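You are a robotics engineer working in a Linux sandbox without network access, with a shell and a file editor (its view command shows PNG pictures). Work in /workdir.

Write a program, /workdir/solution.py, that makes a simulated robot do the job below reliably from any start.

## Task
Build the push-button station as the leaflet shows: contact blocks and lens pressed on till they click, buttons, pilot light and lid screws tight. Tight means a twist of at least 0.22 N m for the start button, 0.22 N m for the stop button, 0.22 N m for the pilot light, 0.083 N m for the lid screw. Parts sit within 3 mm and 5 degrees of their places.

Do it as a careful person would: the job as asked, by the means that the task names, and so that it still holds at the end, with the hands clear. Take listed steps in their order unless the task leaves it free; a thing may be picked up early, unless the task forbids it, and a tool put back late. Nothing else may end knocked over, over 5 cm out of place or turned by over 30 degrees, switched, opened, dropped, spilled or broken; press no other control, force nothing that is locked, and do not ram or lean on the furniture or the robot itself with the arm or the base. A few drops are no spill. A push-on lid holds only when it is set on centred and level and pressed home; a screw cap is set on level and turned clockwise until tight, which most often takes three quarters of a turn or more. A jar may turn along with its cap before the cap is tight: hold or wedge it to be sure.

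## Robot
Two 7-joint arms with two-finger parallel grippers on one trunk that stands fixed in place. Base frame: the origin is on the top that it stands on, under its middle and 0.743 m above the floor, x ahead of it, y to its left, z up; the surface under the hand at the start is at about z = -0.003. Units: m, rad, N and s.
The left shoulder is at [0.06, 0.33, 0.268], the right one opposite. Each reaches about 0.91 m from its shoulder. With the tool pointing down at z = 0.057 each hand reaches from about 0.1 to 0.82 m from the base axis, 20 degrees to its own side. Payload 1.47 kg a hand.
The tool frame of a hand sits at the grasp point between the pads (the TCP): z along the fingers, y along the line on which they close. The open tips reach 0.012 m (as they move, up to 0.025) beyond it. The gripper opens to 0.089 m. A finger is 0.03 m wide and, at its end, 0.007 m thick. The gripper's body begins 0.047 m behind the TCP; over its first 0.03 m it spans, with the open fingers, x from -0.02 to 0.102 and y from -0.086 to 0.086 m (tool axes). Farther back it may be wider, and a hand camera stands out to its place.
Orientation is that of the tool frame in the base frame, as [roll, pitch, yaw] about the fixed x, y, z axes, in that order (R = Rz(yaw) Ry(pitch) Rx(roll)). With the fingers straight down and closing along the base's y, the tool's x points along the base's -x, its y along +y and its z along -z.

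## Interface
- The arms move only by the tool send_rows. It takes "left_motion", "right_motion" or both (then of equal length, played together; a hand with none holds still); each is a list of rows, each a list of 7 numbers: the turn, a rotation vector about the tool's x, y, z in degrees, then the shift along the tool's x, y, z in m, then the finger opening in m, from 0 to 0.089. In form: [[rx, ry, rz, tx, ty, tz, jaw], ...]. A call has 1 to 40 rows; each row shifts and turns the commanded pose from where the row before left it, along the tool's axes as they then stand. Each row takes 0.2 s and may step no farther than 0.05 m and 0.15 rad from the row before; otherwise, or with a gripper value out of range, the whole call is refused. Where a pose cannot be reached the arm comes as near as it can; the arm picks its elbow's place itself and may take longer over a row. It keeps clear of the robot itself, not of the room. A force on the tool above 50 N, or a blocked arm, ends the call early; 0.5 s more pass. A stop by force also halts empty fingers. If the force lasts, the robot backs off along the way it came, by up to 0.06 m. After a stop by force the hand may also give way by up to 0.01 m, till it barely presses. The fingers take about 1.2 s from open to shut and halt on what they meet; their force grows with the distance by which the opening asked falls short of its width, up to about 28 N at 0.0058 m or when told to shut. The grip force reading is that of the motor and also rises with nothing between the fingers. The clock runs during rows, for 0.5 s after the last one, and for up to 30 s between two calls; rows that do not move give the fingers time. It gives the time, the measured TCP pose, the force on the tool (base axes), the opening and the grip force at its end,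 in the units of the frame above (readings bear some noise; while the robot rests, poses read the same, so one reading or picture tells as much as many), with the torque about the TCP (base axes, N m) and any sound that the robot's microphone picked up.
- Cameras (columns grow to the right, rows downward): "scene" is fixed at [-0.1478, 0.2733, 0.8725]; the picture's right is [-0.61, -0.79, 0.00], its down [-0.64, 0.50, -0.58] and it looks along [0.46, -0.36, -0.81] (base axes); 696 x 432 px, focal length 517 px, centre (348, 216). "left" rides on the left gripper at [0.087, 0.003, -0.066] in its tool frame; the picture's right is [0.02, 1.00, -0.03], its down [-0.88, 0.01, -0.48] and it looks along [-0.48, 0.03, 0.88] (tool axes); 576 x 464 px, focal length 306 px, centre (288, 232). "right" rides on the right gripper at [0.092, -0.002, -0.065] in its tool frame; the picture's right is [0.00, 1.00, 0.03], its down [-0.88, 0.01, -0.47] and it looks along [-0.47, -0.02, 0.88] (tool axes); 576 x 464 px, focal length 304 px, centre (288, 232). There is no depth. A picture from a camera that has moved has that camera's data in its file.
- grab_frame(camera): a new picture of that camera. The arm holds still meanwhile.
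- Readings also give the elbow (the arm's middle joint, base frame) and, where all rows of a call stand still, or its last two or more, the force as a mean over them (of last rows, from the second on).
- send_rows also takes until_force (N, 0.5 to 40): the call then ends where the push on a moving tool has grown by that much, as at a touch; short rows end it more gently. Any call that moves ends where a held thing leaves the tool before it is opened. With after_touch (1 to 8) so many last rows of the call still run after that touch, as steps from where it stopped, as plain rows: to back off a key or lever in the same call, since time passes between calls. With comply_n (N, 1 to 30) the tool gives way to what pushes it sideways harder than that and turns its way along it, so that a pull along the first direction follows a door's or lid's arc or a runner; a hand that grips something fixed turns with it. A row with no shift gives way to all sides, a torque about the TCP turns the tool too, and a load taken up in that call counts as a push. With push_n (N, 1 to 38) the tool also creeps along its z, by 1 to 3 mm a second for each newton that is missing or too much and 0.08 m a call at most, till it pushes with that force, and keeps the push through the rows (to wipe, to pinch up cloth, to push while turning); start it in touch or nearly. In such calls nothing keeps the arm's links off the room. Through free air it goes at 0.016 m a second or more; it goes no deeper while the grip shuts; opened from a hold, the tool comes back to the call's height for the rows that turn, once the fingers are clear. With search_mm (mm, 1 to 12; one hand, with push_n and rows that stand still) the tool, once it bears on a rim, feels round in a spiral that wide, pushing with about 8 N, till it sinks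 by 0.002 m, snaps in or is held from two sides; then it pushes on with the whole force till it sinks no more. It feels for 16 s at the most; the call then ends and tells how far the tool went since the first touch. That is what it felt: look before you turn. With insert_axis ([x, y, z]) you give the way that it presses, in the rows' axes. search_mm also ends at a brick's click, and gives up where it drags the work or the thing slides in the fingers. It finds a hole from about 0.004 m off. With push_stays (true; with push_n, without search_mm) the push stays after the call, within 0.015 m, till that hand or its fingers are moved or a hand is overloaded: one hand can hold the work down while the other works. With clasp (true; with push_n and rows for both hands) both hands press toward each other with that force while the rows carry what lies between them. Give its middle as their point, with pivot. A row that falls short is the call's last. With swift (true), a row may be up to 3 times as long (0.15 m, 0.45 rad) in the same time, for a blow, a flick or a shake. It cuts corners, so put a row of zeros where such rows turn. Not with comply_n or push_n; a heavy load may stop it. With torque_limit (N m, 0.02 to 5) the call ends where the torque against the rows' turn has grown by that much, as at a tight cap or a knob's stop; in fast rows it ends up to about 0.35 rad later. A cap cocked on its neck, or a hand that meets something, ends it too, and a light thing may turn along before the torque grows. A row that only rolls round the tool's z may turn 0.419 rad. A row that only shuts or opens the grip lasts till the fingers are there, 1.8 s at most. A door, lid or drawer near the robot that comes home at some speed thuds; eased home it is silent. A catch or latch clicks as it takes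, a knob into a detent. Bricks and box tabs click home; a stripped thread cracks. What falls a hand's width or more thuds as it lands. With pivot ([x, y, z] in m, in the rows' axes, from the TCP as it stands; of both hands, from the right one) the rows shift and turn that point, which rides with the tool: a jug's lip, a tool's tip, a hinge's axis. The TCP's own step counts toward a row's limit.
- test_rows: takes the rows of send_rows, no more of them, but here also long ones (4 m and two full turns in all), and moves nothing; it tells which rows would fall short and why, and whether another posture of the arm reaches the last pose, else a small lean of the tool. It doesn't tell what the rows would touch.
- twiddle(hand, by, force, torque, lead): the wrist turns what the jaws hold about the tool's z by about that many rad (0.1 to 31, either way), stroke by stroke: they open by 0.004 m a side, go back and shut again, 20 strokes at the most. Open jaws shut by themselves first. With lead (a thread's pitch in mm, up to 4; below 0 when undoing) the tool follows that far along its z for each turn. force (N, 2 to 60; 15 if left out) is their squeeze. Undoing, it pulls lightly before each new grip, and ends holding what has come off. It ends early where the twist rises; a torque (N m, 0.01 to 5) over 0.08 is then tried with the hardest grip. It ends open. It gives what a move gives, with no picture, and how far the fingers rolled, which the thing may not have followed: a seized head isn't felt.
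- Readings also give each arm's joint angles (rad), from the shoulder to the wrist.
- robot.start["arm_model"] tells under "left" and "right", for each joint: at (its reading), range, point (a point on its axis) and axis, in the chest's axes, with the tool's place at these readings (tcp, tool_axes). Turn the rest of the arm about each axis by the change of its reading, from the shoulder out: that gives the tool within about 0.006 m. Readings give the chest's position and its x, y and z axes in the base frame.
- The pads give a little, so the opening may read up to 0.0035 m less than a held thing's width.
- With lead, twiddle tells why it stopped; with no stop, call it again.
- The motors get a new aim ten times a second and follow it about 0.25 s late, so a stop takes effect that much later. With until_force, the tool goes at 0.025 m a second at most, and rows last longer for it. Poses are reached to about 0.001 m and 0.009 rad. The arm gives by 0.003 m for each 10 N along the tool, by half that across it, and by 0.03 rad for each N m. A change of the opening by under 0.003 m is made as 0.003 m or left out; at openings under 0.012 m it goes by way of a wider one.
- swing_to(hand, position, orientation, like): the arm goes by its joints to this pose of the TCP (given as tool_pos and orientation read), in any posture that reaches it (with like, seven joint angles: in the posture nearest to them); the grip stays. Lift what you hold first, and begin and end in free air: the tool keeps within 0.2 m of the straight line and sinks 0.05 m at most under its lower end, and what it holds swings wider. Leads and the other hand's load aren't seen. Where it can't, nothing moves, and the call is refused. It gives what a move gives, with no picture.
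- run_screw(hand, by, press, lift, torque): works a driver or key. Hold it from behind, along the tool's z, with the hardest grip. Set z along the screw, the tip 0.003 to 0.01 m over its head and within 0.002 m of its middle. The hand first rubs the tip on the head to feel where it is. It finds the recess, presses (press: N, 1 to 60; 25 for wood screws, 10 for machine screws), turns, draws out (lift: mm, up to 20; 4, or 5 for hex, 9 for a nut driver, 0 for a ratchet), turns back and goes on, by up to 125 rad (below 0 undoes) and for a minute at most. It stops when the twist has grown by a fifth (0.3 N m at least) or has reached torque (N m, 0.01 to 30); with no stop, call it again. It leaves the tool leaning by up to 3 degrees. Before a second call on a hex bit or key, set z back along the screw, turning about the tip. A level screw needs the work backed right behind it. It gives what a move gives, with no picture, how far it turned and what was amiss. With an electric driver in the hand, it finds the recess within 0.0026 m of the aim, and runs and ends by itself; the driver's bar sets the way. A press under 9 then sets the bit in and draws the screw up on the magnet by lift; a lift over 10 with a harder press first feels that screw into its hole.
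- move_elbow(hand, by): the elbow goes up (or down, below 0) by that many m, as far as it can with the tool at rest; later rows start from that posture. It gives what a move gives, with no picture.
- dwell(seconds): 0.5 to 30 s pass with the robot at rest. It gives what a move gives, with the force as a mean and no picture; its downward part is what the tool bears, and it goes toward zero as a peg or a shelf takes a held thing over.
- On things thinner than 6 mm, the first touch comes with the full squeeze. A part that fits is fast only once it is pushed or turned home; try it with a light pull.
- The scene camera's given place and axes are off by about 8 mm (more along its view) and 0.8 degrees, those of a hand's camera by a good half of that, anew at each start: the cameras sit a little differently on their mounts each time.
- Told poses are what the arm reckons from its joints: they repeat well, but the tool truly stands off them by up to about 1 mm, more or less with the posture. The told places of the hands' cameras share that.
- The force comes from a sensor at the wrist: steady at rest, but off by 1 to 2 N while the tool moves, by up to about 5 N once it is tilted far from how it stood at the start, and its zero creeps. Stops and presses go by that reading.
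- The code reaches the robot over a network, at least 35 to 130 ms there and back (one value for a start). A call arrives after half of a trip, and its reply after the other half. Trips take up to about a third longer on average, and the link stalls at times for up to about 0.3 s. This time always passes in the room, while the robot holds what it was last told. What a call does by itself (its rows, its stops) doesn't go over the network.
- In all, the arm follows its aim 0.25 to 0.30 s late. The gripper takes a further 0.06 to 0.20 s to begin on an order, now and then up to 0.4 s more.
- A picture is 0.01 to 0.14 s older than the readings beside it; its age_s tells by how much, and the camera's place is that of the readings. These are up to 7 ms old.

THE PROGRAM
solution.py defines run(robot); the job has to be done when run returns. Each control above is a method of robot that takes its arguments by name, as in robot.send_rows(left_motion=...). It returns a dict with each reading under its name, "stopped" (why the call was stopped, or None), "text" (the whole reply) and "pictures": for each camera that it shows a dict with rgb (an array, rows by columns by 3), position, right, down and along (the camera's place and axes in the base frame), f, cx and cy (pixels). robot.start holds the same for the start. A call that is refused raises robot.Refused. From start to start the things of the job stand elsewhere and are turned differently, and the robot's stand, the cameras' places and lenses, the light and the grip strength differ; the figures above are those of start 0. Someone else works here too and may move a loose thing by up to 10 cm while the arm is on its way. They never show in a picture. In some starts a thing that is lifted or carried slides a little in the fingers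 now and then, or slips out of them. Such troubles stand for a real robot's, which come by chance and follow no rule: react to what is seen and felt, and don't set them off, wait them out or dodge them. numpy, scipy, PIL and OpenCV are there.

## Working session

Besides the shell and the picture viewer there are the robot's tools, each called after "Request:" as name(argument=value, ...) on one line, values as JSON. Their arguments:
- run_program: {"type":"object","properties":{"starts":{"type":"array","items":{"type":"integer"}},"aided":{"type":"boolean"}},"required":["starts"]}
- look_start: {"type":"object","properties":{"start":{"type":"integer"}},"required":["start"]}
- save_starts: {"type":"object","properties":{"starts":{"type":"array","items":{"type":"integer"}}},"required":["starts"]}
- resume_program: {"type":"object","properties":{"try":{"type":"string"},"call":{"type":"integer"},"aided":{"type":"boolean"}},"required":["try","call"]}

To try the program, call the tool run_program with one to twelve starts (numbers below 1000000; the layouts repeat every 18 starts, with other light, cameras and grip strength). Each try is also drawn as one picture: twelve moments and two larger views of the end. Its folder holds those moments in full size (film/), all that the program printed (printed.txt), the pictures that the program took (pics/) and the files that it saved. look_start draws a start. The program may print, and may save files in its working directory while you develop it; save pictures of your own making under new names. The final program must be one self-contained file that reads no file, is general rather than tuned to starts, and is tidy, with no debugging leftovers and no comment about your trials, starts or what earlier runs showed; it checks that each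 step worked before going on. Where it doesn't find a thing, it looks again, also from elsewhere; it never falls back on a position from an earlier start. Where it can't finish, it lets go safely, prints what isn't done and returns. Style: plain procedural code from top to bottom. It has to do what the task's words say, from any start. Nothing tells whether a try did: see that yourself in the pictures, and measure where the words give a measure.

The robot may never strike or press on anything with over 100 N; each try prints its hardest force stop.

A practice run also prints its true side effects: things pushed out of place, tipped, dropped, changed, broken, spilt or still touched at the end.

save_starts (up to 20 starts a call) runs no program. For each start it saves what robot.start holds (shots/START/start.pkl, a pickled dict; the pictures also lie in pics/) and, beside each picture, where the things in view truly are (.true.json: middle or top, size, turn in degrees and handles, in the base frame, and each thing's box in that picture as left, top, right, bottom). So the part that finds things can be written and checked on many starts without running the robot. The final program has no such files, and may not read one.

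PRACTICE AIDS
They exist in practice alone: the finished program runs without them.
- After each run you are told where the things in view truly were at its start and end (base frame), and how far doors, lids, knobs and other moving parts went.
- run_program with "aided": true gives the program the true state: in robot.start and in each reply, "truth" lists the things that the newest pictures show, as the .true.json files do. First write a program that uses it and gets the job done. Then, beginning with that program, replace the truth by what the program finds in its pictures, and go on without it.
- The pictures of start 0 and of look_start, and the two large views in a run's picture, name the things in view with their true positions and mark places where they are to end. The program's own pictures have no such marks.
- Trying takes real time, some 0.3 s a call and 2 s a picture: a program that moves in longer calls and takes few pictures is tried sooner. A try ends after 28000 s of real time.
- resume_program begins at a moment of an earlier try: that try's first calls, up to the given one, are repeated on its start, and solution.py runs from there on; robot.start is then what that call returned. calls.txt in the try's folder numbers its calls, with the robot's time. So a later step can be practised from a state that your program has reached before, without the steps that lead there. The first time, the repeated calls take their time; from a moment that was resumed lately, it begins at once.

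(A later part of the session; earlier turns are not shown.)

```bash
cd /workdir && cat src/p2_parts.py; cat src/p6_handle.py
```

```text
# ---------------------------------------------------------------- the kit at scale 1
# Each part stands upright on its origin; +y is the back of the station.

def base_shape():
    pieces = [box(-100, 100, -29, 29, 0.5, 3.6, "black"), box(-100, 100, -29, -26.1, 3.6, 24, "black"),
              box(-100, 100, 26.1, 29, 3.6, 24, "black")]
    for k in (-1, 1):
        ends = (k * 100, k * 97.1)
        pieces += [box(*ends, -26.1, -18.2, 3.6, 24, "black"), box(*ends, 0.2, 26.1, 3.6, 24, "black"),
                   box(*ends, -18.2, 0.2, 3.6, 8, "black"), box(k * 84, k * 96, 13, 25, 3.6, 55, "black"),
                   ring(2, vec(k * 90, 19, 55)), box(k * 77.2, k * 87.1, -25.35, -23.2, 3.6, 28, "black")]
        pieces += [lathe([(1.4, 3.6), (1.4, 11)], "black", 26 * i - 65, 4 + k * 11) for i in range(6)]
    return join(pieces)


def lid_shape(foot=0.0, below=()):
    top = foot + 33.9
    pieces = [box(-100, 100, -29.1, 29.1, foot, top, "yellow", 2), *below] + [ring(2.5, vec(x, 19, top)) for x in (-90, 90)]
    for x in (-52, 0, 52):
        pieces += [lathe([(12.9, top), (12.9, top + 2.5)], "yellow", x, 4), ring(10.9, vec(x, 4, top + 2.5))]
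    holes = [(vec(x, 4, top + 2.5), 11.5, "any") for x in (-52, 0, 52)]
    return join(pieces, holes + [(vec(x, -29, foot + 17), 12, "any") for x in range(-50, 51, 10)])


def block_shape(colour):
    pieces = [box(-5.7, 5.7, -17.9, 17.9, 0, 33, colour), box(-2.8, 2.8, -2.8, 2.8, 33, 37, "black")]
    spots = []
    for k in (-1, 1):
        pieces += [ring(2, vec(0, k * 11, 0), -EZ), ring(3.2, vec(0, k * 11.6, 33))]
        spots += [(vec(0, k * 11, 0), 3, "any"), (vec(0, k * 11.6, 33), 4.5, "any"), (vec(0, k * 19.5, 25), 6, "any")]
    return join(pieces, spots)


def grommet_shape(colour):
    return join([box(k * 2.05, k * 6.85, -11.75, 11.75, 0, 17.3, colour, 0.4) for k in (1, -1)]
                + [box(-2.05, 2.05, -8.7, 8.7, 1, 17)])


def plate_shape(colour):
    bars = [box(*sides, 0, 4)[0][0] for sides in ((-18, -12, -12, 12), (12, 18, -12, 12), (-18, 18, 12, 16.8), (-18, 18, -31.2, -12))]
    return join([(bars, *box(-18, 18, -31.2, 16.8, 0, 4, colour)[1:]), ring(13.1, 4 * EZ)],
                [(4 * EZ, 14, "any"), (4 * EZ, 9, "table")] + [(vec(x, -24, 4), 5.5, "any") for x in range(-12, 13, 4)])


def button_shape(collar, *head):
    return join([lathe([(10.4, 0), (10.4, 13.9)], "black"), lathe([(15.4, 13.9), (15.4, 25.2)], collar), *head])


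def driver_shape():
    handle = [([(7.2, 99.8), (12.5, 106.5), (12.7, 110.6), (12.3, 126)], "red"),
              ([(12.3, 126), (15.6, 143.4), (16.3, 161.8), (16.3, 187.4)], "black"),
              ([(16.3, 187.4), (16, 196.6), (12.7, 201.7), (7.2, 204), (0.5, 205)], "red")]
    return join([lathe([(0.6, 0), (3, 6), (3, 99.8)])] + [lathe(*piece, square=0.04, oval=0.03) for piece in handle])


def kit_shapes():
    shapes = {"base": base_shape(), "lid": lid_shape(), "driver": driver_shape(),
              "box": lid_shape(24.1, [box(-100, 100, -29, 29, 0.5, 24, "black")]),
              "start button": button_shape("metal", lathe([(11.9, 25.2), (11.9, 30.1), (9.5, 31.8)], "green")),
              "pilot button": button_shape("black", lathe([(8, 25.2), (8, 32), (7.5, 33)], "white")),
              "stop button": button_shape("metal", lathe([(12, 25.2), (12, 31.8)], "black"),
                                          lathe([(19, 31.8), (19, 40.8), (13.6, 45.1), (1, 47.6)], "red")),
              "lens": join([lathe([(12, 0), (12, 11), (9.1, 13.2), (1, 15)], "amber")]),
              "screw": join([lathe([(1.5, 0), (2.2, 1), (2.2, 14)], "metal"),
                             lathe([(4.6, 14), (4.6, 16.6), (3, 17.6)], "metal")])}
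    shapes.update({f"{colour} block": block_shape(colour) for colour in ("green", "red", "white", "blue")})
    shapes.update({f"{colour} plate": plate_shape(colour) for colour in ("green", "red", "white")})
    shapes.update({f"{colour} grommet": grommet_shape(colour) for colour in ("black", "white")})
    return shapes


def grip_faces(kind, up):
    """Where the pads may bear: the closing axis, the width, and the face's half length, foot and top."""
    flats = {"base": [(EY, 58, 30, 2, 24)], "lid": [(EY, 58.2, 30, 2, 32)],
             "block": [(EX, 11.4, 17.9, 0, 33), (EY, 35.8, 5.7, 0, 33)],
             "grommet": [(EX, 14, 11, 1, 17), (EY, 23.8, 6, 1, 17)], "plate": [(EX, 36, 20, 0, 4), (EY, 48, 17, 0, 4)]}
    rounds = {"stop button": (38, 2, 31.8, 40.8), "button": (30.8, 2, 13.9, 25.2), "lens": (24, 2, 0, 11),
              "screw": (9.3, 1.5, 14, 16.6), "driver": (32.5, 4, 146, 190)}
    if family(kind) in flats:
        return flats[family(kind)]
    axes = [turn(EZ, k)[:, 0] for k in range(0, 180, 15)] if abs(up[2]) > 0.9 else [unit(np.cross(EZ, up))]
    return [(axis, *(rounds.get(kind) or rounds[family(kind)])) for axis in axes]


def is_round(kind):
    return family(kind) in ("button", "lens", "screw", "driver")


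def resting_ways(kind):
    """The turns from upright in which a part can lie on the table, the likeliest first."""
    flat, side, over = turn(EY, 90), turn(EX, 90), turn(EY, 180)
    ways = {"block": [flat, np.eye(3), side], "screw": [turn(EY, 80)], "stop button": [turn(EY, 80), np.eye(3), over],
            "button": [np.eye(3), flat, over], "grommet": [np.eye(3), flat, side], "plate": [np.eye(3), over],
            "lens": [np.eye(3), flat, over], "driver": [flat]}
    return ways.get(kind) or ways.get(family(kind), [np.eye(3)])


def family(kind):
    return kind.split()[-1]


def resting(kind, R, place):
    """A body of this kind with these axes that lies on the table with its middle over the place."""
    body = {"kind": kind, "shape": S["shapes"][kind], "R": R, "t": np.zeros(3)}
    foot = 0 if R[2, 2] > 0.999 else to_world(body, body["shape"]["cloud"])[:, 2].min()
    body["t"] = vec(*(place[:2] - middle(body)[:2]), S["table"] - foot)
    return body



# ---------------------------------------------------------------- choosing grips
# A grip holds the tool's pose in the part's frame. A floor is a plane in that frame, as an upward
# way and a height, that the fingertips must stay above.

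def floor_under(body):
    """The floor that a body rests on."""
    return body["R"][2], (body["shape"]["cloud"] @ body["R"][2]).min() * S["scale"] + 0.9 * MM


def grips(kind, floors):
    """The grips that cover most of a face of the part and keep the fingertips above the floors."""
    found, scale, ups = [], S["scale"], np.array([up for up, _ in floors])
    turning, offsets = (ups @ ups[0]).min() < 0.7, {"block": (0, -4, 4), "grommet": (-4, -2, 2, 4)}.get(family(kind), (0,))
    for axis, width, half, foot, top in grip_faces(kind, ups[0]):
        if np.abs(ups @ axis).max() > 0.45:
            continue
        centre = vec(*S["shapes"][kind]["middle"][:2], (foot + top) / 2 * MM) * scale
        face = lattice([np.cross(axis, EZ), EZ], [half, (top - foot) / 2], 0.7) * MM * scale
        width, down = width * MM * scale, -unit(ups[-1] - axis * (axis @ ups[-1]))
        for lean in range(-80, 81, 8) if turning else (0, -12, 12, -22, 22, -31, 31, -40, 40):
            ahead = turn(axis, lean) @ down
            if (ups @ ahead).max() > -0.12:
                continue
            side, slides = np.cross(axis, ahead), np.arange(-14, 14.1) * MM
            depths = np.full(len(slides), (face @ ahead).max() + 5 * MM)
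            for up, height in floors:
                spare = (centre + np.outer(slides, side)) @ up - height - 15.7 * MM * abs(side @ up)
                depths = np.minimum(depths, (spare - (width / 2 + 7 * MM) * abs(axis @ up)) / -(ahead @ up))
            cover = np.minimum(14.6 * MM - np.abs(face @ side - slides[:, None]), depths[:, None] - MM - face @ ahead)
            cover = np.clip(cover / (2 * MM), 0, 1).mean(1)
            best = np.argmax(cover * (1 - 8 * np.abs(slides)))
            for k in {int(np.clip(best + offset, 0, len(slides) - 1)) for offset in offsets}:
                if cover[k] > (0.08 if turning and family(kind) != "plate" else 0.0005):
                    p = centre + side * slides[k] + ahead * (depths[k] - pad_tip(width) - MM)
                    cost = 0.6 * (1 - cover[k]) + 0.03 * abs(k - best) + (0 if turning else 0.04 * abs(lean))
                    found += [{"p": p, "R": np.c_[sign * side, sign * axis, ahead], "width": width, "cost": cost}
                              for sign in (1, -1)]
    return found


def fitting_grips(kind, floors):
    """The grips with which a part can go into its seat: from straight above, but for what is picked up lying."""
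    return [grip for grip in grips(kind, floors) if kind in ("screw", "driver")
            or grip["R"][2, 2] < -0.999 and (family(kind) != "plate" or abs(grip["R"][1, 1]) > 0.9)]


def pinch(points, middle_x, tip):
    """What pads at this place would hold of the points, all in tool axes: its middle, its width and a cost."""
    depth = np.minimum(14.6 * MM - np.abs(points[:, 0] - middle_x), tip - MM - points[:, 2])
    held = depth > 0.5 * MM
    if held.sum() < 2:
        return 0, 0, np.inf
    low, high = points[held, 1].min(), points[held, 1].max()
    sides = [held & (np.abs(points[:, 1] - end) < MM) for end in (low, high)]
    (one, two), bite = (points[side, ::2].mean(0) for side in sides), min(depth[side].max() for side in sides)
    skew = norm(one - two) / (high - low + MM)
    taper = np.ptp(points[depth > -2.5 * MM, 1]) - (high - low)
    cost = 3 * skew + 400 * taper + 50 * norm(one + two) + 3 * MM / bite
    firm = skew < 0.4 and taper < 2.4 * MM and high - low < 0.07 and bite > 1.5 * MM
    return (low + high) / 2, high - low, cost if firm else np.inf


def rough_grips(part):
    """Grips from all sides and at all leans that will do for carrying the part, as it lies, into the open."""
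    centre, found = middle(part), []
    points = to_world(part, part["shape"]["cloud"]) - centre
    square = heading(min(part["R"].T, key=lambda axis: abs(axis[2])))
    for azimuth in range(0, 180, 15):
        slant = 0.08 * abs((azimuth + 45) % 90 - 45) * (part["kind"] == "screw")
        for lean in (0, -12, 12, -22, 22, -31, 31, -42, 42, -55, 55):
            R = pointing_down(square + azimuth, lean)
            for height in max(S["table"] - centre[2], points[:, 2].min() - MM) + np.array([0.8, 6, 11]) * MM:
                slides = np.arange(-33, 34, 3) * MM
                tips = (height - slides * R[2, 0] + 15.7 * MM * abs(R[2, 0])) / R[2, 2]
                across, width, cost = np.array([pinch(points @ R, *place) for place in zip(slides, tips)]).T
                usable = np.flatnonzero(cost < 4)
                for k in {cost.argmin(), usable[0], usable[-1]} if len(usable) else ():
                    p = centre + R @ vec(slides[k], across[k], tips[k] - pad_tip(width[k]) - MM)
                    found += [{"p": (p - part["t"]) @ part["R"], "R": part["R"].T @ R * [sign, sign, 1], "width": width[k],
                               "cost": cost[k] + slant + 0.02 * abs(lean), "rough": True} for sign in (1, -1)]
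    return found


def grip_pose(body, grip):
    return body["t"] + body["R"] @ grip["p"], body["R"] @ grip["R"]


def lifting_postures(hand, poses):
    """Postures and their costs for poses from which the hand also has to rise."""
    q, cost = postures(hand, poses)
    p, R = forward(hand, q)[:2]
    return q, np.where(inverse(hand, p + 0.065 * EZ, R, q, 6)[1] < 0.5 * MM, cost, np.inf)


def grip_costs(hand, choices, bodies, cloud):
    """Per grip and body: what reach and lack of room cost; infinite where it cannot be done."""
    poses = [grip_pose(body, grip) + (grip["width"] + 4 * MM,) for grip in choices for body in bodies]
    cost = np.array([0 if norm(p - 0.25 * R[:, 2] - shoulder(hand)) < 0.74 and over_table(p, R, jaw) > 6 * MM else np.inf
                     for p, R, jaw in poses], float)
    live = np.flatnonzero(cost == 0)
    for k, q, effort in zip(live, *lifting_postures(hand, [poses[k] for k in live])) if len(live) else ():
        (p, R, jaw), room = poses[k], 0
        if np.isfinite(effort):
            near = cloud[np.abs(cloud[:, :2] - (p - 0.1 * R[:, 2])[:2]).max(1) < 0.22]
            points = spine(hand, q)
            apart = self_clearance(hand, points)
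            room = min(clearance(p, R, jaw, near), clearance(p + 0.04 * EZ, R, jaw, near), arm_clearance(points, cloud[::4]), apart)
            effort += 180 * max(0.065 - apart, 0)
        cost[k] = effort + 1.5 * (1 - min(room / 0.015, 1)) ** 2 + 0.002 / room if room > 0.4 * MM else np.inf
        cost[k] += sum(1 + 1.5 * (np.sum(R * R0) > 2.9) for side, p0, R0 in S["avoid"] if side == hand and norm(p - p0) < 0.02)
    return cost.reshape(len(choices), len(bodies)) + [body.get("cost", 0) for body in bodies]


def carries(bodies, goals, choices, cloud):
    """For each body the cheapest carry to one of the goals: its cost, hand, grip and goal."""
    plans = [(np.inf, None, None, None)] * len(bodies)
    few, many = (bodies, goals) if len(bodies) <= len(goals) else (goals, bodies)
    for hand in HANDS if choices and few else ():
        first = grip_costs(hand, choices, few, cloud) + [[grip["cost"] + 0.4 * (hand != S["working"])] for grip in choices]
        kept = np.argsort(first.min(1))[:min(np.isfinite(first).any(1).sum(), max(200 // len(many), 8))]
        for k, second in zip(kept, grip_costs(hand, [choices[k] for k in kept], many, cloud)):
            take, put = (first[k], second) if few is bodies else (second, first[k])
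            plans = [min(plan, (cost + put.min(), hand, choices[k], goals[put.argmin()]), key=lambda plan: plan[0])
                     for plan, cost in zip(plans, take)]
    return plans


def free_room(part):
    """Per cell, the distance from all that stands on the table but the part."""
    return cv2.distanceTransform(np.uint8(~S["taken"] & (footprints(placed([part])) == 0)), cv2.DIST_L2, 5) * CELL


def stagings(part, way, hands):
    """Poses on clear places, well within reach of these hands, in which the part could be set down."""
    room, points = free_room(part), cell_points(S["table"])
    score = 10 * np.minimum(room, 0.1) - 0.5 * norm(points - middle(part)) - 0.5 * norm(points - S["base"]["t"])
    for hand in hands:
        score -= 8 * np.maximum(np.abs(norm(points[..., :2] - shoulder(hand)[:2]) - 0.42) - 0.12, 0)
    score[(room < 0.012 + norm(np.ptp(part["shape"]["cloud"], axis=0)) / 2)
          | (points @ S["wall"][0] > S["wall"][1] - 0.18) | (points[..., 0] < 0.15)] = -np.inf
    bodies = []
    while len(bodies) < 24 + 12 * min(part.get("setbacks", 0), 2) and np.isfinite(score.max()):
        spot = points.reshape(-1, 3)[score.argmax()]
        score[norm(points - spot) < 0.08] = -np.inf
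        bodies += [resting(part["kind"], turn(EZ, yaw) @ way, spot) for yaw in range(0, 360, 30)]
    return bodies


def route(part):
    """The ways of resting that the part has to go through, from the last one back to its own."""
    kind = part["kind"]
    way = max(resting_ways(kind), key=lambda way: way[2] @ part["R"][2])
    if way[2, 2] > 0.9 or kind in ("screw", "driver"):
        return [way]
    halfway = turn(EX, 80) if family(kind) == "plate" else min(resting_ways(kind), key=lambda way: abs(way[2, 2]))
    return [np.eye(3), way] if way[2, 2] > -0.5 else [np.eye(3), halfway, way]


def next_carry(part, goals, floor):
    """The next carry of the part: to a goal if a grip allows it, else to a place with better grips."""
    kind, cloud, ways, allowed = part["kind"], obstacles([part]), route(part), fitting_grips
    hands = {nearest_hand(goals[0]["t"]), nearest_hand(part["t"])}
    if norm((goals[0]["t"] - shoulder(nearest_hand(part["t"])))[:2]) < 0.58 and not part.get("setbacks"):
        hands = {nearest_hand(part["t"])}
    for way in ways:
        if way is ways[-1]:
            direct = carries([part], goals, allowed(kind, [floor_under(part), floor]), cloud)[0]
            if direct[0] < min((goal.get("cost", 0) for goal in goals), default=0) + 4.5:
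                return direct
        bodies = stagings(part, way, hands)
        below = floor_under(resting(kind, way, EZ))
        costs = [plan[0] + 2 for plan in carries(bodies, goals, allowed(kind, [below, floor]), cloud)]
        goals = [{**body, "cost": cost} for body, cost in zip(bodies, costs) if cost < min(min(costs) + 2, 99)]
        floor, allowed = below, grips
    return min(direct, carries([part], goals, grips(kind, [floor_under(part), floor]), cloud)[0], key=lambda plan: plan[0])


# ---------------------------------------------------------------- taking and setting down

def in_sight_of(part):
    """The other parts that may hide some of this one."""
    return [other for other in S["parts"] if other is not part and other["t"] is not None
            and not (other["kind"] == "lid" and S["base"]["kind"] == "box")
            and norm(middle(other) - middle(part)) < (0.2 if is_large(other["kind"]) or is_large(part["kind"]) else 0.07)]


def seat_pose(part, over=0.0, yaw=0.0, aside=(0, 0)):
    """The part as it would stand in its seat, or so many mm over and beside it."""
    return {"kind": part["kind"], "shape": part["shape"], "R": S["base"]["R"] @ turn(EZ, yaw),
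            "t": to_world(S["base"], (part["seat"] + [*aside, over]) * MM)}


def follow_base():
    for part in S["parts"]:
        if part.get("seated") and S["base"]["t"] is not None:
            part.update(seat_pose(part))


def whole_shape(part):
    """The part's shape together with all that shows of the parts seated on it."""
    seated = [other for other in S["parts"] if part is S["base"] and other.get("seated") and (part["kind"] == "base" or other["seat"][2] > 40)]
    return join([part["shape"]["piece"]] + [moved(other["shape"]["piece"], other["seat"]) for other in seated])


def rival_pose(part, fit, views):
    """A pose that suits the views clearly better than the fit, had the part been pushed or taken the wrong way round."""
    others = [other for other in in_sight_of(part) if not (part is S["base"] and other.get("seated"))]
    if not is_large(part["kind"]):
        rival = settled(search(part["kind"], part["R"], middle(part), views, 0.016, others), views, others)
    elif fit["mark"] < 0.56:
        fit = {**fit, "shape": whole_shape(part)}
        rival = tracked(fit, views, others)
    else:
        return None
    return {"t": rival["t"], "R": rival["R"]} if rival["mark"] > judge(fit, views, others) + 0.06 else None


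def refit(part, views):
    """Fits a part on the table afresh; it has to lie about where it did, and the same way round."""
    former, fit = dict(part), settled(part, views, in_sight_of(part))
    rival = rival_pose(part, fit, views)
    if rival:
        part.update(rival)
        follow_base()
        fit = settled(part, views, in_sight_of(part))
    yaw = rotvec(fit["R"] @ former["R"].T)[2]
    part.update({**fit, "R": spin(EZ * yaw) @ former["R"]} if convincing(fit) else former)
    follow_base()
    if not convincing(fit) or face_down(fit, views):
        lose(part, "is not as it was")
    need(norm(middle(part) - middle(former)) < 0.015 and abs(yaw) < 0.25, f"the {part['kind']} lies otherwise than it seemed to")


def driver_in_hand(hand, view, frame):
    """The held screwdriver as the view shows it: about where it was or else slid along, and swung about, the pads."""
    (p, R), driver, best = tool(hand), S["driver"], []
    for drops, swings in ((range(-12, 12, 2), [0]), (range(-32, 50, 4), range(-12, 13, 4))):
        bodies = [{**driver, "t": p + swung @ (driver["t"] - drop * MM * driver["R"][:, 2] - p), "R": swung @ driver["R"]}
                  for swung in (turn(R[:, 1], angle) for angle in swings) for drop in drops]
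        fits = [refine(body, [view], (3 * MM, 1.5 * MM, 3 * MM, 0.02, 0.1, 0.005), (), frame, (6, 4, 3, 2, 2, 1)) for body in bodies]
        best.append(max(fits, key=lambda fit: judge(fit, [view]) - 4 * norm(fit["t"] - driver["t"])))
        if judge(best[-1], [view]) > 0.45:
            return best[-1]
    return best[0]


def fit_in_hand(hand, part, view):
    """Fits the held part afresh. But for the screwdriver, its distance from the camera is left alone unless it has slid."""
    p, R = tool(hand)
    ray = unit(np.cross(np.cross(R[:, 1], middle(part) - view["c"]), R[:, 1]))
    frame = np.c_[np.cross(R[:, 1], ray), R[:, 1], ray]
    if part is S["driver"]:
        fit = driver_in_hand(hand, view, frame)
    else:
        slid = max(({**part, "t": part["t"] - drop * MM * EZ} for drop in np.arange(-2, 12, 0.25)), key=lambda body: judge(body, [view]))
        fit, other = (refine(body, [view], (MM, 0.3 * MM, 0.02 * MM, 0.005, 0.02, 0.005), (), frame, reaches)
                      for body, reaches in ((part, (3, 2, 2, 1)), (slid, (2, 2, 1))))
        if norm(slid["t"] - part["t"]) > 1.4 * MM and judge(other, [view]) > judge(fit, [view]) - 0.01:
            fit = other
    hold(hand, part, (fit["t"] - p) @ R, R.T @ fit["R"])


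def tool_for(part, goal):
    """The tool pose that brings the held part to the goal."""
    offset, axes = part["in hand"]
    R = goal["R"] @ axes.T
    return goal["t"] - R @ offset, R


def descend(hand, p, R, before=3 * MM, beyond=3 * MM, force=4.0):
    """Goes down to the pose and a little beyond, the last bit slowly; tells whether it touched."""
    reply = move(hand, p + EZ * before, R, step=0.01, until_force=force + 3)
    if not reply["stopped"]:
        reply = move(hand, p - EZ * beyond, R, step=MM, until_force=force)
    return bool(reply["stopped"])


def rise(hand, height):
    return move(hand, aim(hand)[0] + EZ * height, step=0.02)


def grasp(hand, part, grip):
    """Shuts the fingers on the part and notes how it sits between them."""
    excess = set_jaw(hand, 0) + MM - grip["width"]
    leeway = 0.6 * grip["width"] if "rough" in grip else 8 * MM if part is S["driver"] else 3 * MM
    if abs(excess) > leeway or part["kind"] == "screw" and excess < -0.5 * MM:
        lose(part, "is not between the fingers")
    p, R = tool(hand)
    offset = (part["t"] - p) @ R
    offset[1] = -(grip["p"] @ grip["R"])[1]
    part.update({"from": {"t": part["t"], "R": part["R"]}, "width": reading(hand, "width")})
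    hold(hand, part, offset, grip["R"].T)


def pick(hand, part, grip):
    p, R = grip_pose(part, grip)
    width, room = grip["width"], clearance(p, R, grip["width"], obstacles([part]))
    jaw = width + 2 * np.clip(room - 1.5 * MM, 2 * MM, 6 * MM)
    S["avoid"].append((hand, p, R))
    travel(hand, p + 0.065 * EZ, R)
    set_jaw(hand, jaw)
    refit(part, [snap(hand)])
    p, R = grip_pose(part, grip)
    move(hand, p + 0.045 * EZ, R, until_force=7)
    growth, thin = (pad_tip(jaw) - pad_tip(width)) * R[2, 2], family(part["kind"]) in ("plate", "screw")
    if descend(hand, p, R, growth + 3 * MM, thin * (growth + 3.5 * MM)):
        move(hand, vec(*p[:2], tool(hand)[0][2] + growth + (0.3 if thin else 0.7) * MM), R)
        part["t"] = part["t"] + EZ * thin * np.clip(tool(hand)[0][2] - p[2], -2 * MM, 1.5 * MM)
    elif thin:
        move(hand, p, R)
    need(norm(tool(hand)[0] - p) < 3.5 * MM, f"the fingers did not get to the {part['kind']}")
    grasp(hand, part, grip)
    need(not rise(hand, 0.05)["stopped"], f"the {part['kind']} did not come free")
    S["avoid"].pop()


def loosen(hand, gap=4 * MM):
    set_jaw(hand, reading(hand, "width") + 2 * gap + 1.5 * MM)


def let_go(hand, part, gap=4 * MM):
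    del part["held"]
    loosen(hand, gap)


def set_down(hand, part, goal):
    """Lowers the held part onto the table; after setbacks an early touch counts as the table too."""
    p, R = tool_for(part, goal)
    S["avoid"].append((hand, p, R))
    travel(hand, p + 0.04 * EZ, R)
    fit_in_hand(hand, part, snap(hand))
    descend(hand, *tool_for(part, goal), beyond=4 * MM)
    short = norm(middle(part) - middle({**part, **goal}))
    need(short < 8 * MM * (1 + S["in a row"]), f"something is in the way of the {part['kind']}")
    let_go(hand, part)
    part.update(t=vec(*part["t"][:2], goal["t"][2]), R=goal["R"])
    follow_base()
    rise(hand, 0.06)
    S["avoid"].pop()
    if short > 6 * MM or angle_between(part["R"][2], route(part)[-1][2]) > 5:
        lose(part, "may have tipped as it was set down")
    refit(part, [snap(hand)])


def put_back(hand, part):
    """Sets the held part down where it was taken from or, failing that, on a clear place."""
    (offset, axes), former = part["in hand"], {**part, **part["from"], "cost": -1}
    goals = [former] + stagings(part, former["R"], [hand])
    grip = {"p": -offset @ axes, "R": axes.T, "width": part["width"]}
    set_down(hand, part, goals[grip_costs(hand, [grip], goals, obstacles([part])).argmin()])


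def take(part, plan):
    """Picks the part up as planned; gives the hand and the goal."""
    cost, hand, grip, goal = plan
    need(np.isfinite(cost), f"there is no grip for the {part['kind']}")
    level = S["table"]
    work_with(hand)
    pick(hand, part, grip)
    return hand, {**goal, "t": goal["t"] + EZ * (S["table"] - level)}


def carry_out(part, plan):
    hand, goal = take(part, plan)
    set_down(hand, part, goal)


def clearing(part):
    """The cheapest carry of the part into the open, after a close look at what stands round it."""
    hand = nearest_hand(part["t"])
    views = close_ups(hand, middle(part), 0.2, (14, 28, 0, -10), 4)
    for view in views:
        carve(view)
    if views:
        refit(part, views)
    map_fixtures()
    return carries([part], stagings(part, part["R"], [hand]), rough_grips(part), obstacles([part]))[0]


def uncover(part, cramped):
    """Sets aside a part that lies on this one or, if it is cramped, close beside it."""
    for other in sorted(placed([part, S["base"], S["driver"]]), key=lambda other: norm(middle(other) - middle(part))):
        shared = np.sum(cv2.dilate(footprints([part]), disc(12 * cramped)) & footprints([other]))
        if shared > 6 and not other.get("seated") and (cramped or middle(other)[2] > middle(part)[2] + MM):
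            return carry_out(other, clearing(other))


def fetch(part, goals, floor):
    """Gets the part into a hand with a grip that suits one of the goals; gives the hand and that goal's turn."""
    uncover(part, False)
    for k in range(6):
        plan = next_carry(part, goals, (EZ, floor * MM * S["scale"]))
        if plan[0] > (11 if len(route(part)) < 3 else 17) and k < 2:
            easier = clearing(part)
            plan = easier if easier[0] + 5 < plan[0] else plan
        if not np.isfinite(plan[0]):
            uncover(part, True)
            S["in vain"][part["kind"]].append(middle(part))
            lose(part, "cannot be gripped as it lies")
        hand, goal = take(part, plan)
        if "yaw" in goal:
            return hand, goal["yaw"]
        set_down(hand, part, goal)
    raise RuntimeError(f"no grip of the {part['kind']} suits its seat")
```

```bash
cd /workdir && cat dev/off.py | head -120; cat ll.sh; cat dev/hooks_task.py
```

```text
import pickle,glob,os,sys,time
for f in ('p1_geom','p2_parts','p3_vision','p4_motion','p5_survey','p6_handle','p7_task'):
    exec(compile(open('/workdir/src/%s.py'%f).read(),f,'exec'))
class Rb: pass
def load_run(d,start=None):
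    r=Rb(); r.start=pickle.load(open(start or d+'/start.pkl','rb')); begin(r)
    vs=[]
    for f in sorted(glob.glob(d+'/v*.pkl')):
        v=make_view(*pickle.load(open(f,'rb'))); v['name']=f[-8:-4]
        t=f[:-9]+'t'+f[-8:]
        if os.path.exists(t): v['truth']=pickle.load(open(t,'rb'))
        vs.append(v)
    return vs
RUNS={0:'/workdir/runs/007_start0',**{k:'/workdir/runs/009_start%d'%k for k in (1,2,3,4,5,6,7,11,12,13,14,17)}}
def sheet(ims,name,W=1400):
    rows=[[]]
    for im in ims:
        im=im[:,:W]
        if im.ndim==2: im=np.dstack([im]*3)
        if sum(i.shape[1] for i in rows[-1])+im.shape[1]>W: rows.append([])
        rows[-1].append(im)
    out=[]
    for r in rows:
        H=max(i.shape[0] for i in r); r=np.hstack([cv2.copyMakeBorder(i,0,H-i.shape[0],0,0,0) for i in r]); out.append(cv2.copyMakeBorder(r,0,0,0,W-r.shape[1],0))
    cv2.imwrite('/workdir/v/'+name+'.png',np.vstack(out)[:,:,::-1])
def load_ck(path):
    d=pickle.load(open(path,'rb')); d.pop('N'); S.update(d); S['shapes']=kit_shapes()
    for p in S['parts']: p['shape']=S['shapes'][p['kind']]
def mm(v): return np.round(np.asarray(v)*1000,1).tolist()
def getv(d,n): return make_view(*pickle.load(open('%s/v%04d.pkl'%(d,n),'rb')))
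def overlay(v,bodies,zoom=1,centre=None,half=None,others=(),gamma=0.7):
    im=(255*(v['rgb']/255.)**gamma).astype(np.uint8)
    x0=y0=0
    if centre is not None:
        c=project(v,np.array(centre)); x0,y0=int(np.clip(c[0]-half,0,576-2*half)),int(np.clip(c[1]-half,0,464-2*half)); im=im[y0:y0+2*half,x0:x0+2*half]
    im=cv2.resize(im,None,fx=zoom,fy=zoom,interpolation=cv2.INTER_CUBIC)
    for b in bodies:
        _,px,_=edge_samples(b,v,[o for o in others if o is not b])
        for u in (px-[x0,y0]+0.5)*zoom-0.5:
            u=np.round(u).astype(int)
            if 0<=u[0]<im.shape[1] and 0<=u[1]<im.shape[0]: im[u[1],u[0]]=(0,255,255)
    return im
def rdir(k): return '/workdir/runs/%s_start%d'%('034' if 1<=k<=9 else '035',k)
NAMES={'button box base':'base','button box lid':'lid','cable grommet':'black grommet','blanking grommet':'white grommet','pilot light':'pilot button','amber lens':'lens','lid screw':'screw','red screwdriver':'driver'}
def truths(k):
    out={}
    for f in sorted(glob.glob(rdir(k)+'/t*.pkl')):
        for t in pickle.load(open(f,'rb')):
            t['kind']=NAMES.get(t['name'],t['name'].replace('contact ','').replace('legend ','')); out[(t['name'],round(t['centre'][0],2),round(t['centre'][1],2))]=t
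    return list(out.values())
def load(k,ck='survey'):
    d=rdir(k); load_ck(d+'/ck_%s.pkl'%ck); N=pickle.load(open(d+'/ck_survey.pkl','rb'))['N']
    ns=sorted(int(f[-8:-4]) for f in glob.glob(d+'/v*.pkl')); vs=[]
    for n in ns: v=getv(d,n); v['n']=n; vs.append(v)
    return [v for v in vs if v['n']<=N],[v for v in vs if v['n']>N]

def load_new(k):
    """old survey checkpoint -> new structure"""
    S.clear(); r=Rb(); r.Refused=KeyError; r.start=pickle.load(open(rdir(k)+'/start.pkl','rb')); begin(r); P=S['parts']; sh=S['shapes']
    vs,cl=load(k); old=S['parts']; S['parts']=P; S['shapes']=sh
    for p in P:
        for o in old:
            if o['kind']==p['kind'] and not o.get('used') and o['t'] is not None: o['used']=1; p.update(t=o['t'],R=o['R'],mark=o['mark']); break
    return vs,cl
_s=open('/workdir/dev/hooks_log.py').read(); _N=[0]
exec(_s[_s.index('class _P'):_s.index('def mm(')])
def log(*a): pass
def ck(run,n): restore(None,'/workdir/runs/%s/ck_%s.gz'%(run,n))
def gv(run,n): return getv('/workdir/runs/'+run,n)
def plan_pic(vs=None,z=1):
    """top view: orthophoto, fixture heights, parts"""
    im=np.zeros(MAP_SIZE[::-1]+(3,),np.float32); w=np.full(MAP_SIZE[::-1],1e-9)
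    for v in vs or []:
        k=(on_map(v,beside_fingers(v),S['table'])>0)*(norm((cell_points()-v['c'])[...,:2])+0.03)**-8
        im+=np.dstack([on_map(v,v['rgb'][...,c],S['table']) for c in range(3)])*k[...,None]; w+=k
    im=np.uint8(255*(im/w[...,None]/255)**.7); F=S['fixtures']; F=F[np.argsort(F[:,2])]
    im[cell_of(F)]=cv2.applyColorMap(np.uint8(np.clip((F[:,2]-S['table'])/0.1,0,1)*255)[:,None],cv2.COLORMAP_JET)[:,0,::-1]
    f=footprints(placed()); im[f>cv2.erode(f,disc(1))]=255
    return cv2.resize(np.ascontiguousarray(im[110:690,60:440].transpose(1,0,2)[::-1,::-1]),None,fx=z,fy=z)
def snaps(run): return sorted(int(f[-8:-4]) for f in glob.glob('/workdir/runs/%s/v*.pkl'%run))
def cks(run): return sorted(int(f.split('ck_')[1][:-3]) for f in glob.glob('/workdir/runs/%s/ck_*.gz'%run))
def ck_at(run,n): ck(run,max(k for k in cks(run) if k<=n))
def track(run,name,a=0,b=99999):
    last=None
    for n in snaps(run):
        f='/workdir/runs/%s/t%04d.pkl'%(run,n)
        if a<=n<=b and os.path.exists(f):
            c=[(mm(t['centre']),t['yaw'],t['tilt']) for t in pickle.load(open(f,'rb')) if name in t['name']]
            if c and c!=last: print(n,name,*c); last=c
def part_of(kind,i=0): return [p for p in S['parts'] if p['kind']==kind][i]
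def true_body(run,n,kind,near=None):
    T=pickle.load(open('/workdir/runs/%s/t%04d.pkl'%(run,n),'rb'))
    T=[t for t in T if NAMES.get(t['name'],t['name'].replace('contact ','').replace('legend ',''))==kind]
    t=min(T,key=lambda t:0 if near is None else norm(t['centre']-near))
    b={'kind':kind,'shape':S['shapes'][kind],'R':turn(EZ,t['yaw']),'t':np.zeros(3)}; b['t']=t['centre']-middle(b); return b
def layout(k):
    restore(None,'/workdir/dev/st/ck_%d.gz'%k); S['resting']={side: spine(side, postures(side, [park_pose(side)])[0][0]) for side in HANDS}
    T=truths(k)
    for p in S['parts']:
        if (k,p['kind']) in ((1,'white grommet'),(8,'black grommet'),(0,'pilot button')):
            t=[t for t in T if t['kind']==p['kind']][0]; p.update(resting(p['kind'],turn(EZ,t['yaw']),np.array(t['centre'])))
    if k==4: part_of('screw',1).update(resting('screw',turn(EZ,-90)@resting_ways('screw')[0],vec(.272,-.254,0)))
    S['in vain']={kind: [] for kind in S['shapes']}; map_fixtures()
#!/bin/bash
# ll.sh run pattern from to [grep -v pattern]
n=$(grep -n "$2" /workdir/runs/$1/log.txt | head -1 | cut -d: -f1); sed -n "$((n+$3)),$((n+$4))p" /workdir/runs/$1/log.txt | sed -E 's/ T \[[^]]*\]//; s/, /,/g; s/ q \[[^]]*\]//; s/send_rows/sr/; s/\{.position[^}]*\}//; s/ [0-9.]+\/[0-9]+ / /; s/\{\} //; s/.until_force.: /uf/; s/stopped in row ([0-9]+) \([a-z ]*\):/@\1/' | grep -v "${5:-NOTHING}" | cut -c1-${W:-150}

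def _wrap(name,before=None,after=None):
    f=globals()[name]
    def g(*a,**k):
        st=before(*a,**k) if before else None; t=time.process_time()
        r=f(*a,**k)
        if after: after(r,st,time.process_time()-t,*a,**k)
        return r
    g.__name__=name; globals()[name]=g
def _deg(R): return np.degrees(rotvec(R)).round(1).tolist()
_print=print
def print(*a): _print('[%d]'%_N[0],*a); log('!!',*a)
_wrap('convincing',after=lambda r,st,t,fit: r or note('UNCONVINCING',fit['kind'],round(fit['mark'],2)))
_wrap('refit',lambda p,v:dict(p),lambda r,st,t,p,v:note('refit',p['kind'],mm(p['t']-st['t']),_deg(p['R']@st['R'].T)[2],round(p['mark'],2)))
_wrap('fit_in_hand',lambda h,p,v:dict(p),lambda r,st,t,h,p,v:note('inhand',p['kind'],mm((middle(p)-middle(st))@tool(h)[1]),_deg(p['in hand'][1]@st['in hand'][1].T),round(judge(p,[v]),2)))
_wrap('next_carry',after=lambda r,st,t,p,*a:note('plancpu %.1f'%t))
_wrap('take',lambda p,pl,*a:note('take',p['kind'],round(pl[0],2),*([pl[1],mm(middle(p)),'grip',mm(pl[2]['p']),'w',mm(pl[2]['width']),'lean',round(angle_between(grip_pose(p,pl[2])[1][:,2],-EZ)),round(angle_between(grip_pose(pl[3],pl[2])[1][:,2],-EZ)),'to',pl[3].get('yaw',mm(pl[3]['t']))] if pl[1] else [])))
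_wrap('over_seat',after=lambda r,st,t,p,b=None:note('over',p['kind'],r.round(1).tolist(),'seen' if b else ''))
def _sw(r,st,t,p,v): note('sits',p['kind'],bool(r),len(v),round(judge(refine(seat_pose(p,0 if p['kind']!='screw' else 4),v,(2*MM,2*MM,MM,.02,.02,.03),in_sight_of(p)),v,in_sight_of(p)),2))
_wrap('sits_well',after=_sw)
_wrap('inspect',after=lambda r,st,t,k,pl,*a:r and note('inspect',k,mm(pl),round(r['mark'],2),*([mm(middle(r)),r['R'][2].round(2).tolist()] if 't' in r else []),'cpu %.1f'%t))
_wrap('brace',after=lambda r,st,t,j,*a:note('brace',S['brace']['hand'],mm(S['brace']['p']),round(S['brace']['cost'],2),r,'cpu %.1f'%t))
_wrap('wring',after=lambda r,st,t,*a:note('wring',round(r,3)))
_wrap('survey',after=lambda *a:(show_parts(),pickle.dump(S['robot'].start,open('start.pkl','wb'))))
def _att(action,*a):
    if action.__name__!='calibrate': checkpoint(str(_N[0]))
    log('==',action.__name__,a[0]['kind'] if a and isinstance(a[0],dict) else '','cpu %.0f'%time.process_time())
_wrap('attempt',_att)

def _guard(f):
    def g(robot):
        try: f(robot)
        except Exception:
            import traceback; log(traceback.format_exc()); _print('CRASH')
    return g
run=_guard(run)
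class _Abort(Exception): pass
_LIM={'set':6,'time':4500}; _SB=[0]
def _chk(*a):
    if time.time()-_T0>_LIM['time']: raise _Abort('time')
    if _SB[0]>=_LIM['set']: raise _Abort('setbacks')
def _cnt(r,*a): _SB[0]+=(not r)
_wrap('attempt',_chk,_cnt); _wrap('snap',lambda *a: time.time()-_T0>_LIM['time']+200 and _chk())
def _tb(r,st,t,h,p):
    note('TRUE',[(x['name'][:12],mm(x['centre']),x['yaw'],x['tilt']) for x in _TR if 'box base' in x['name'] or norm(np.array(x['centre'])-middle(p))<0.008])
_wrap('confirm_seat',after=_tb)
```

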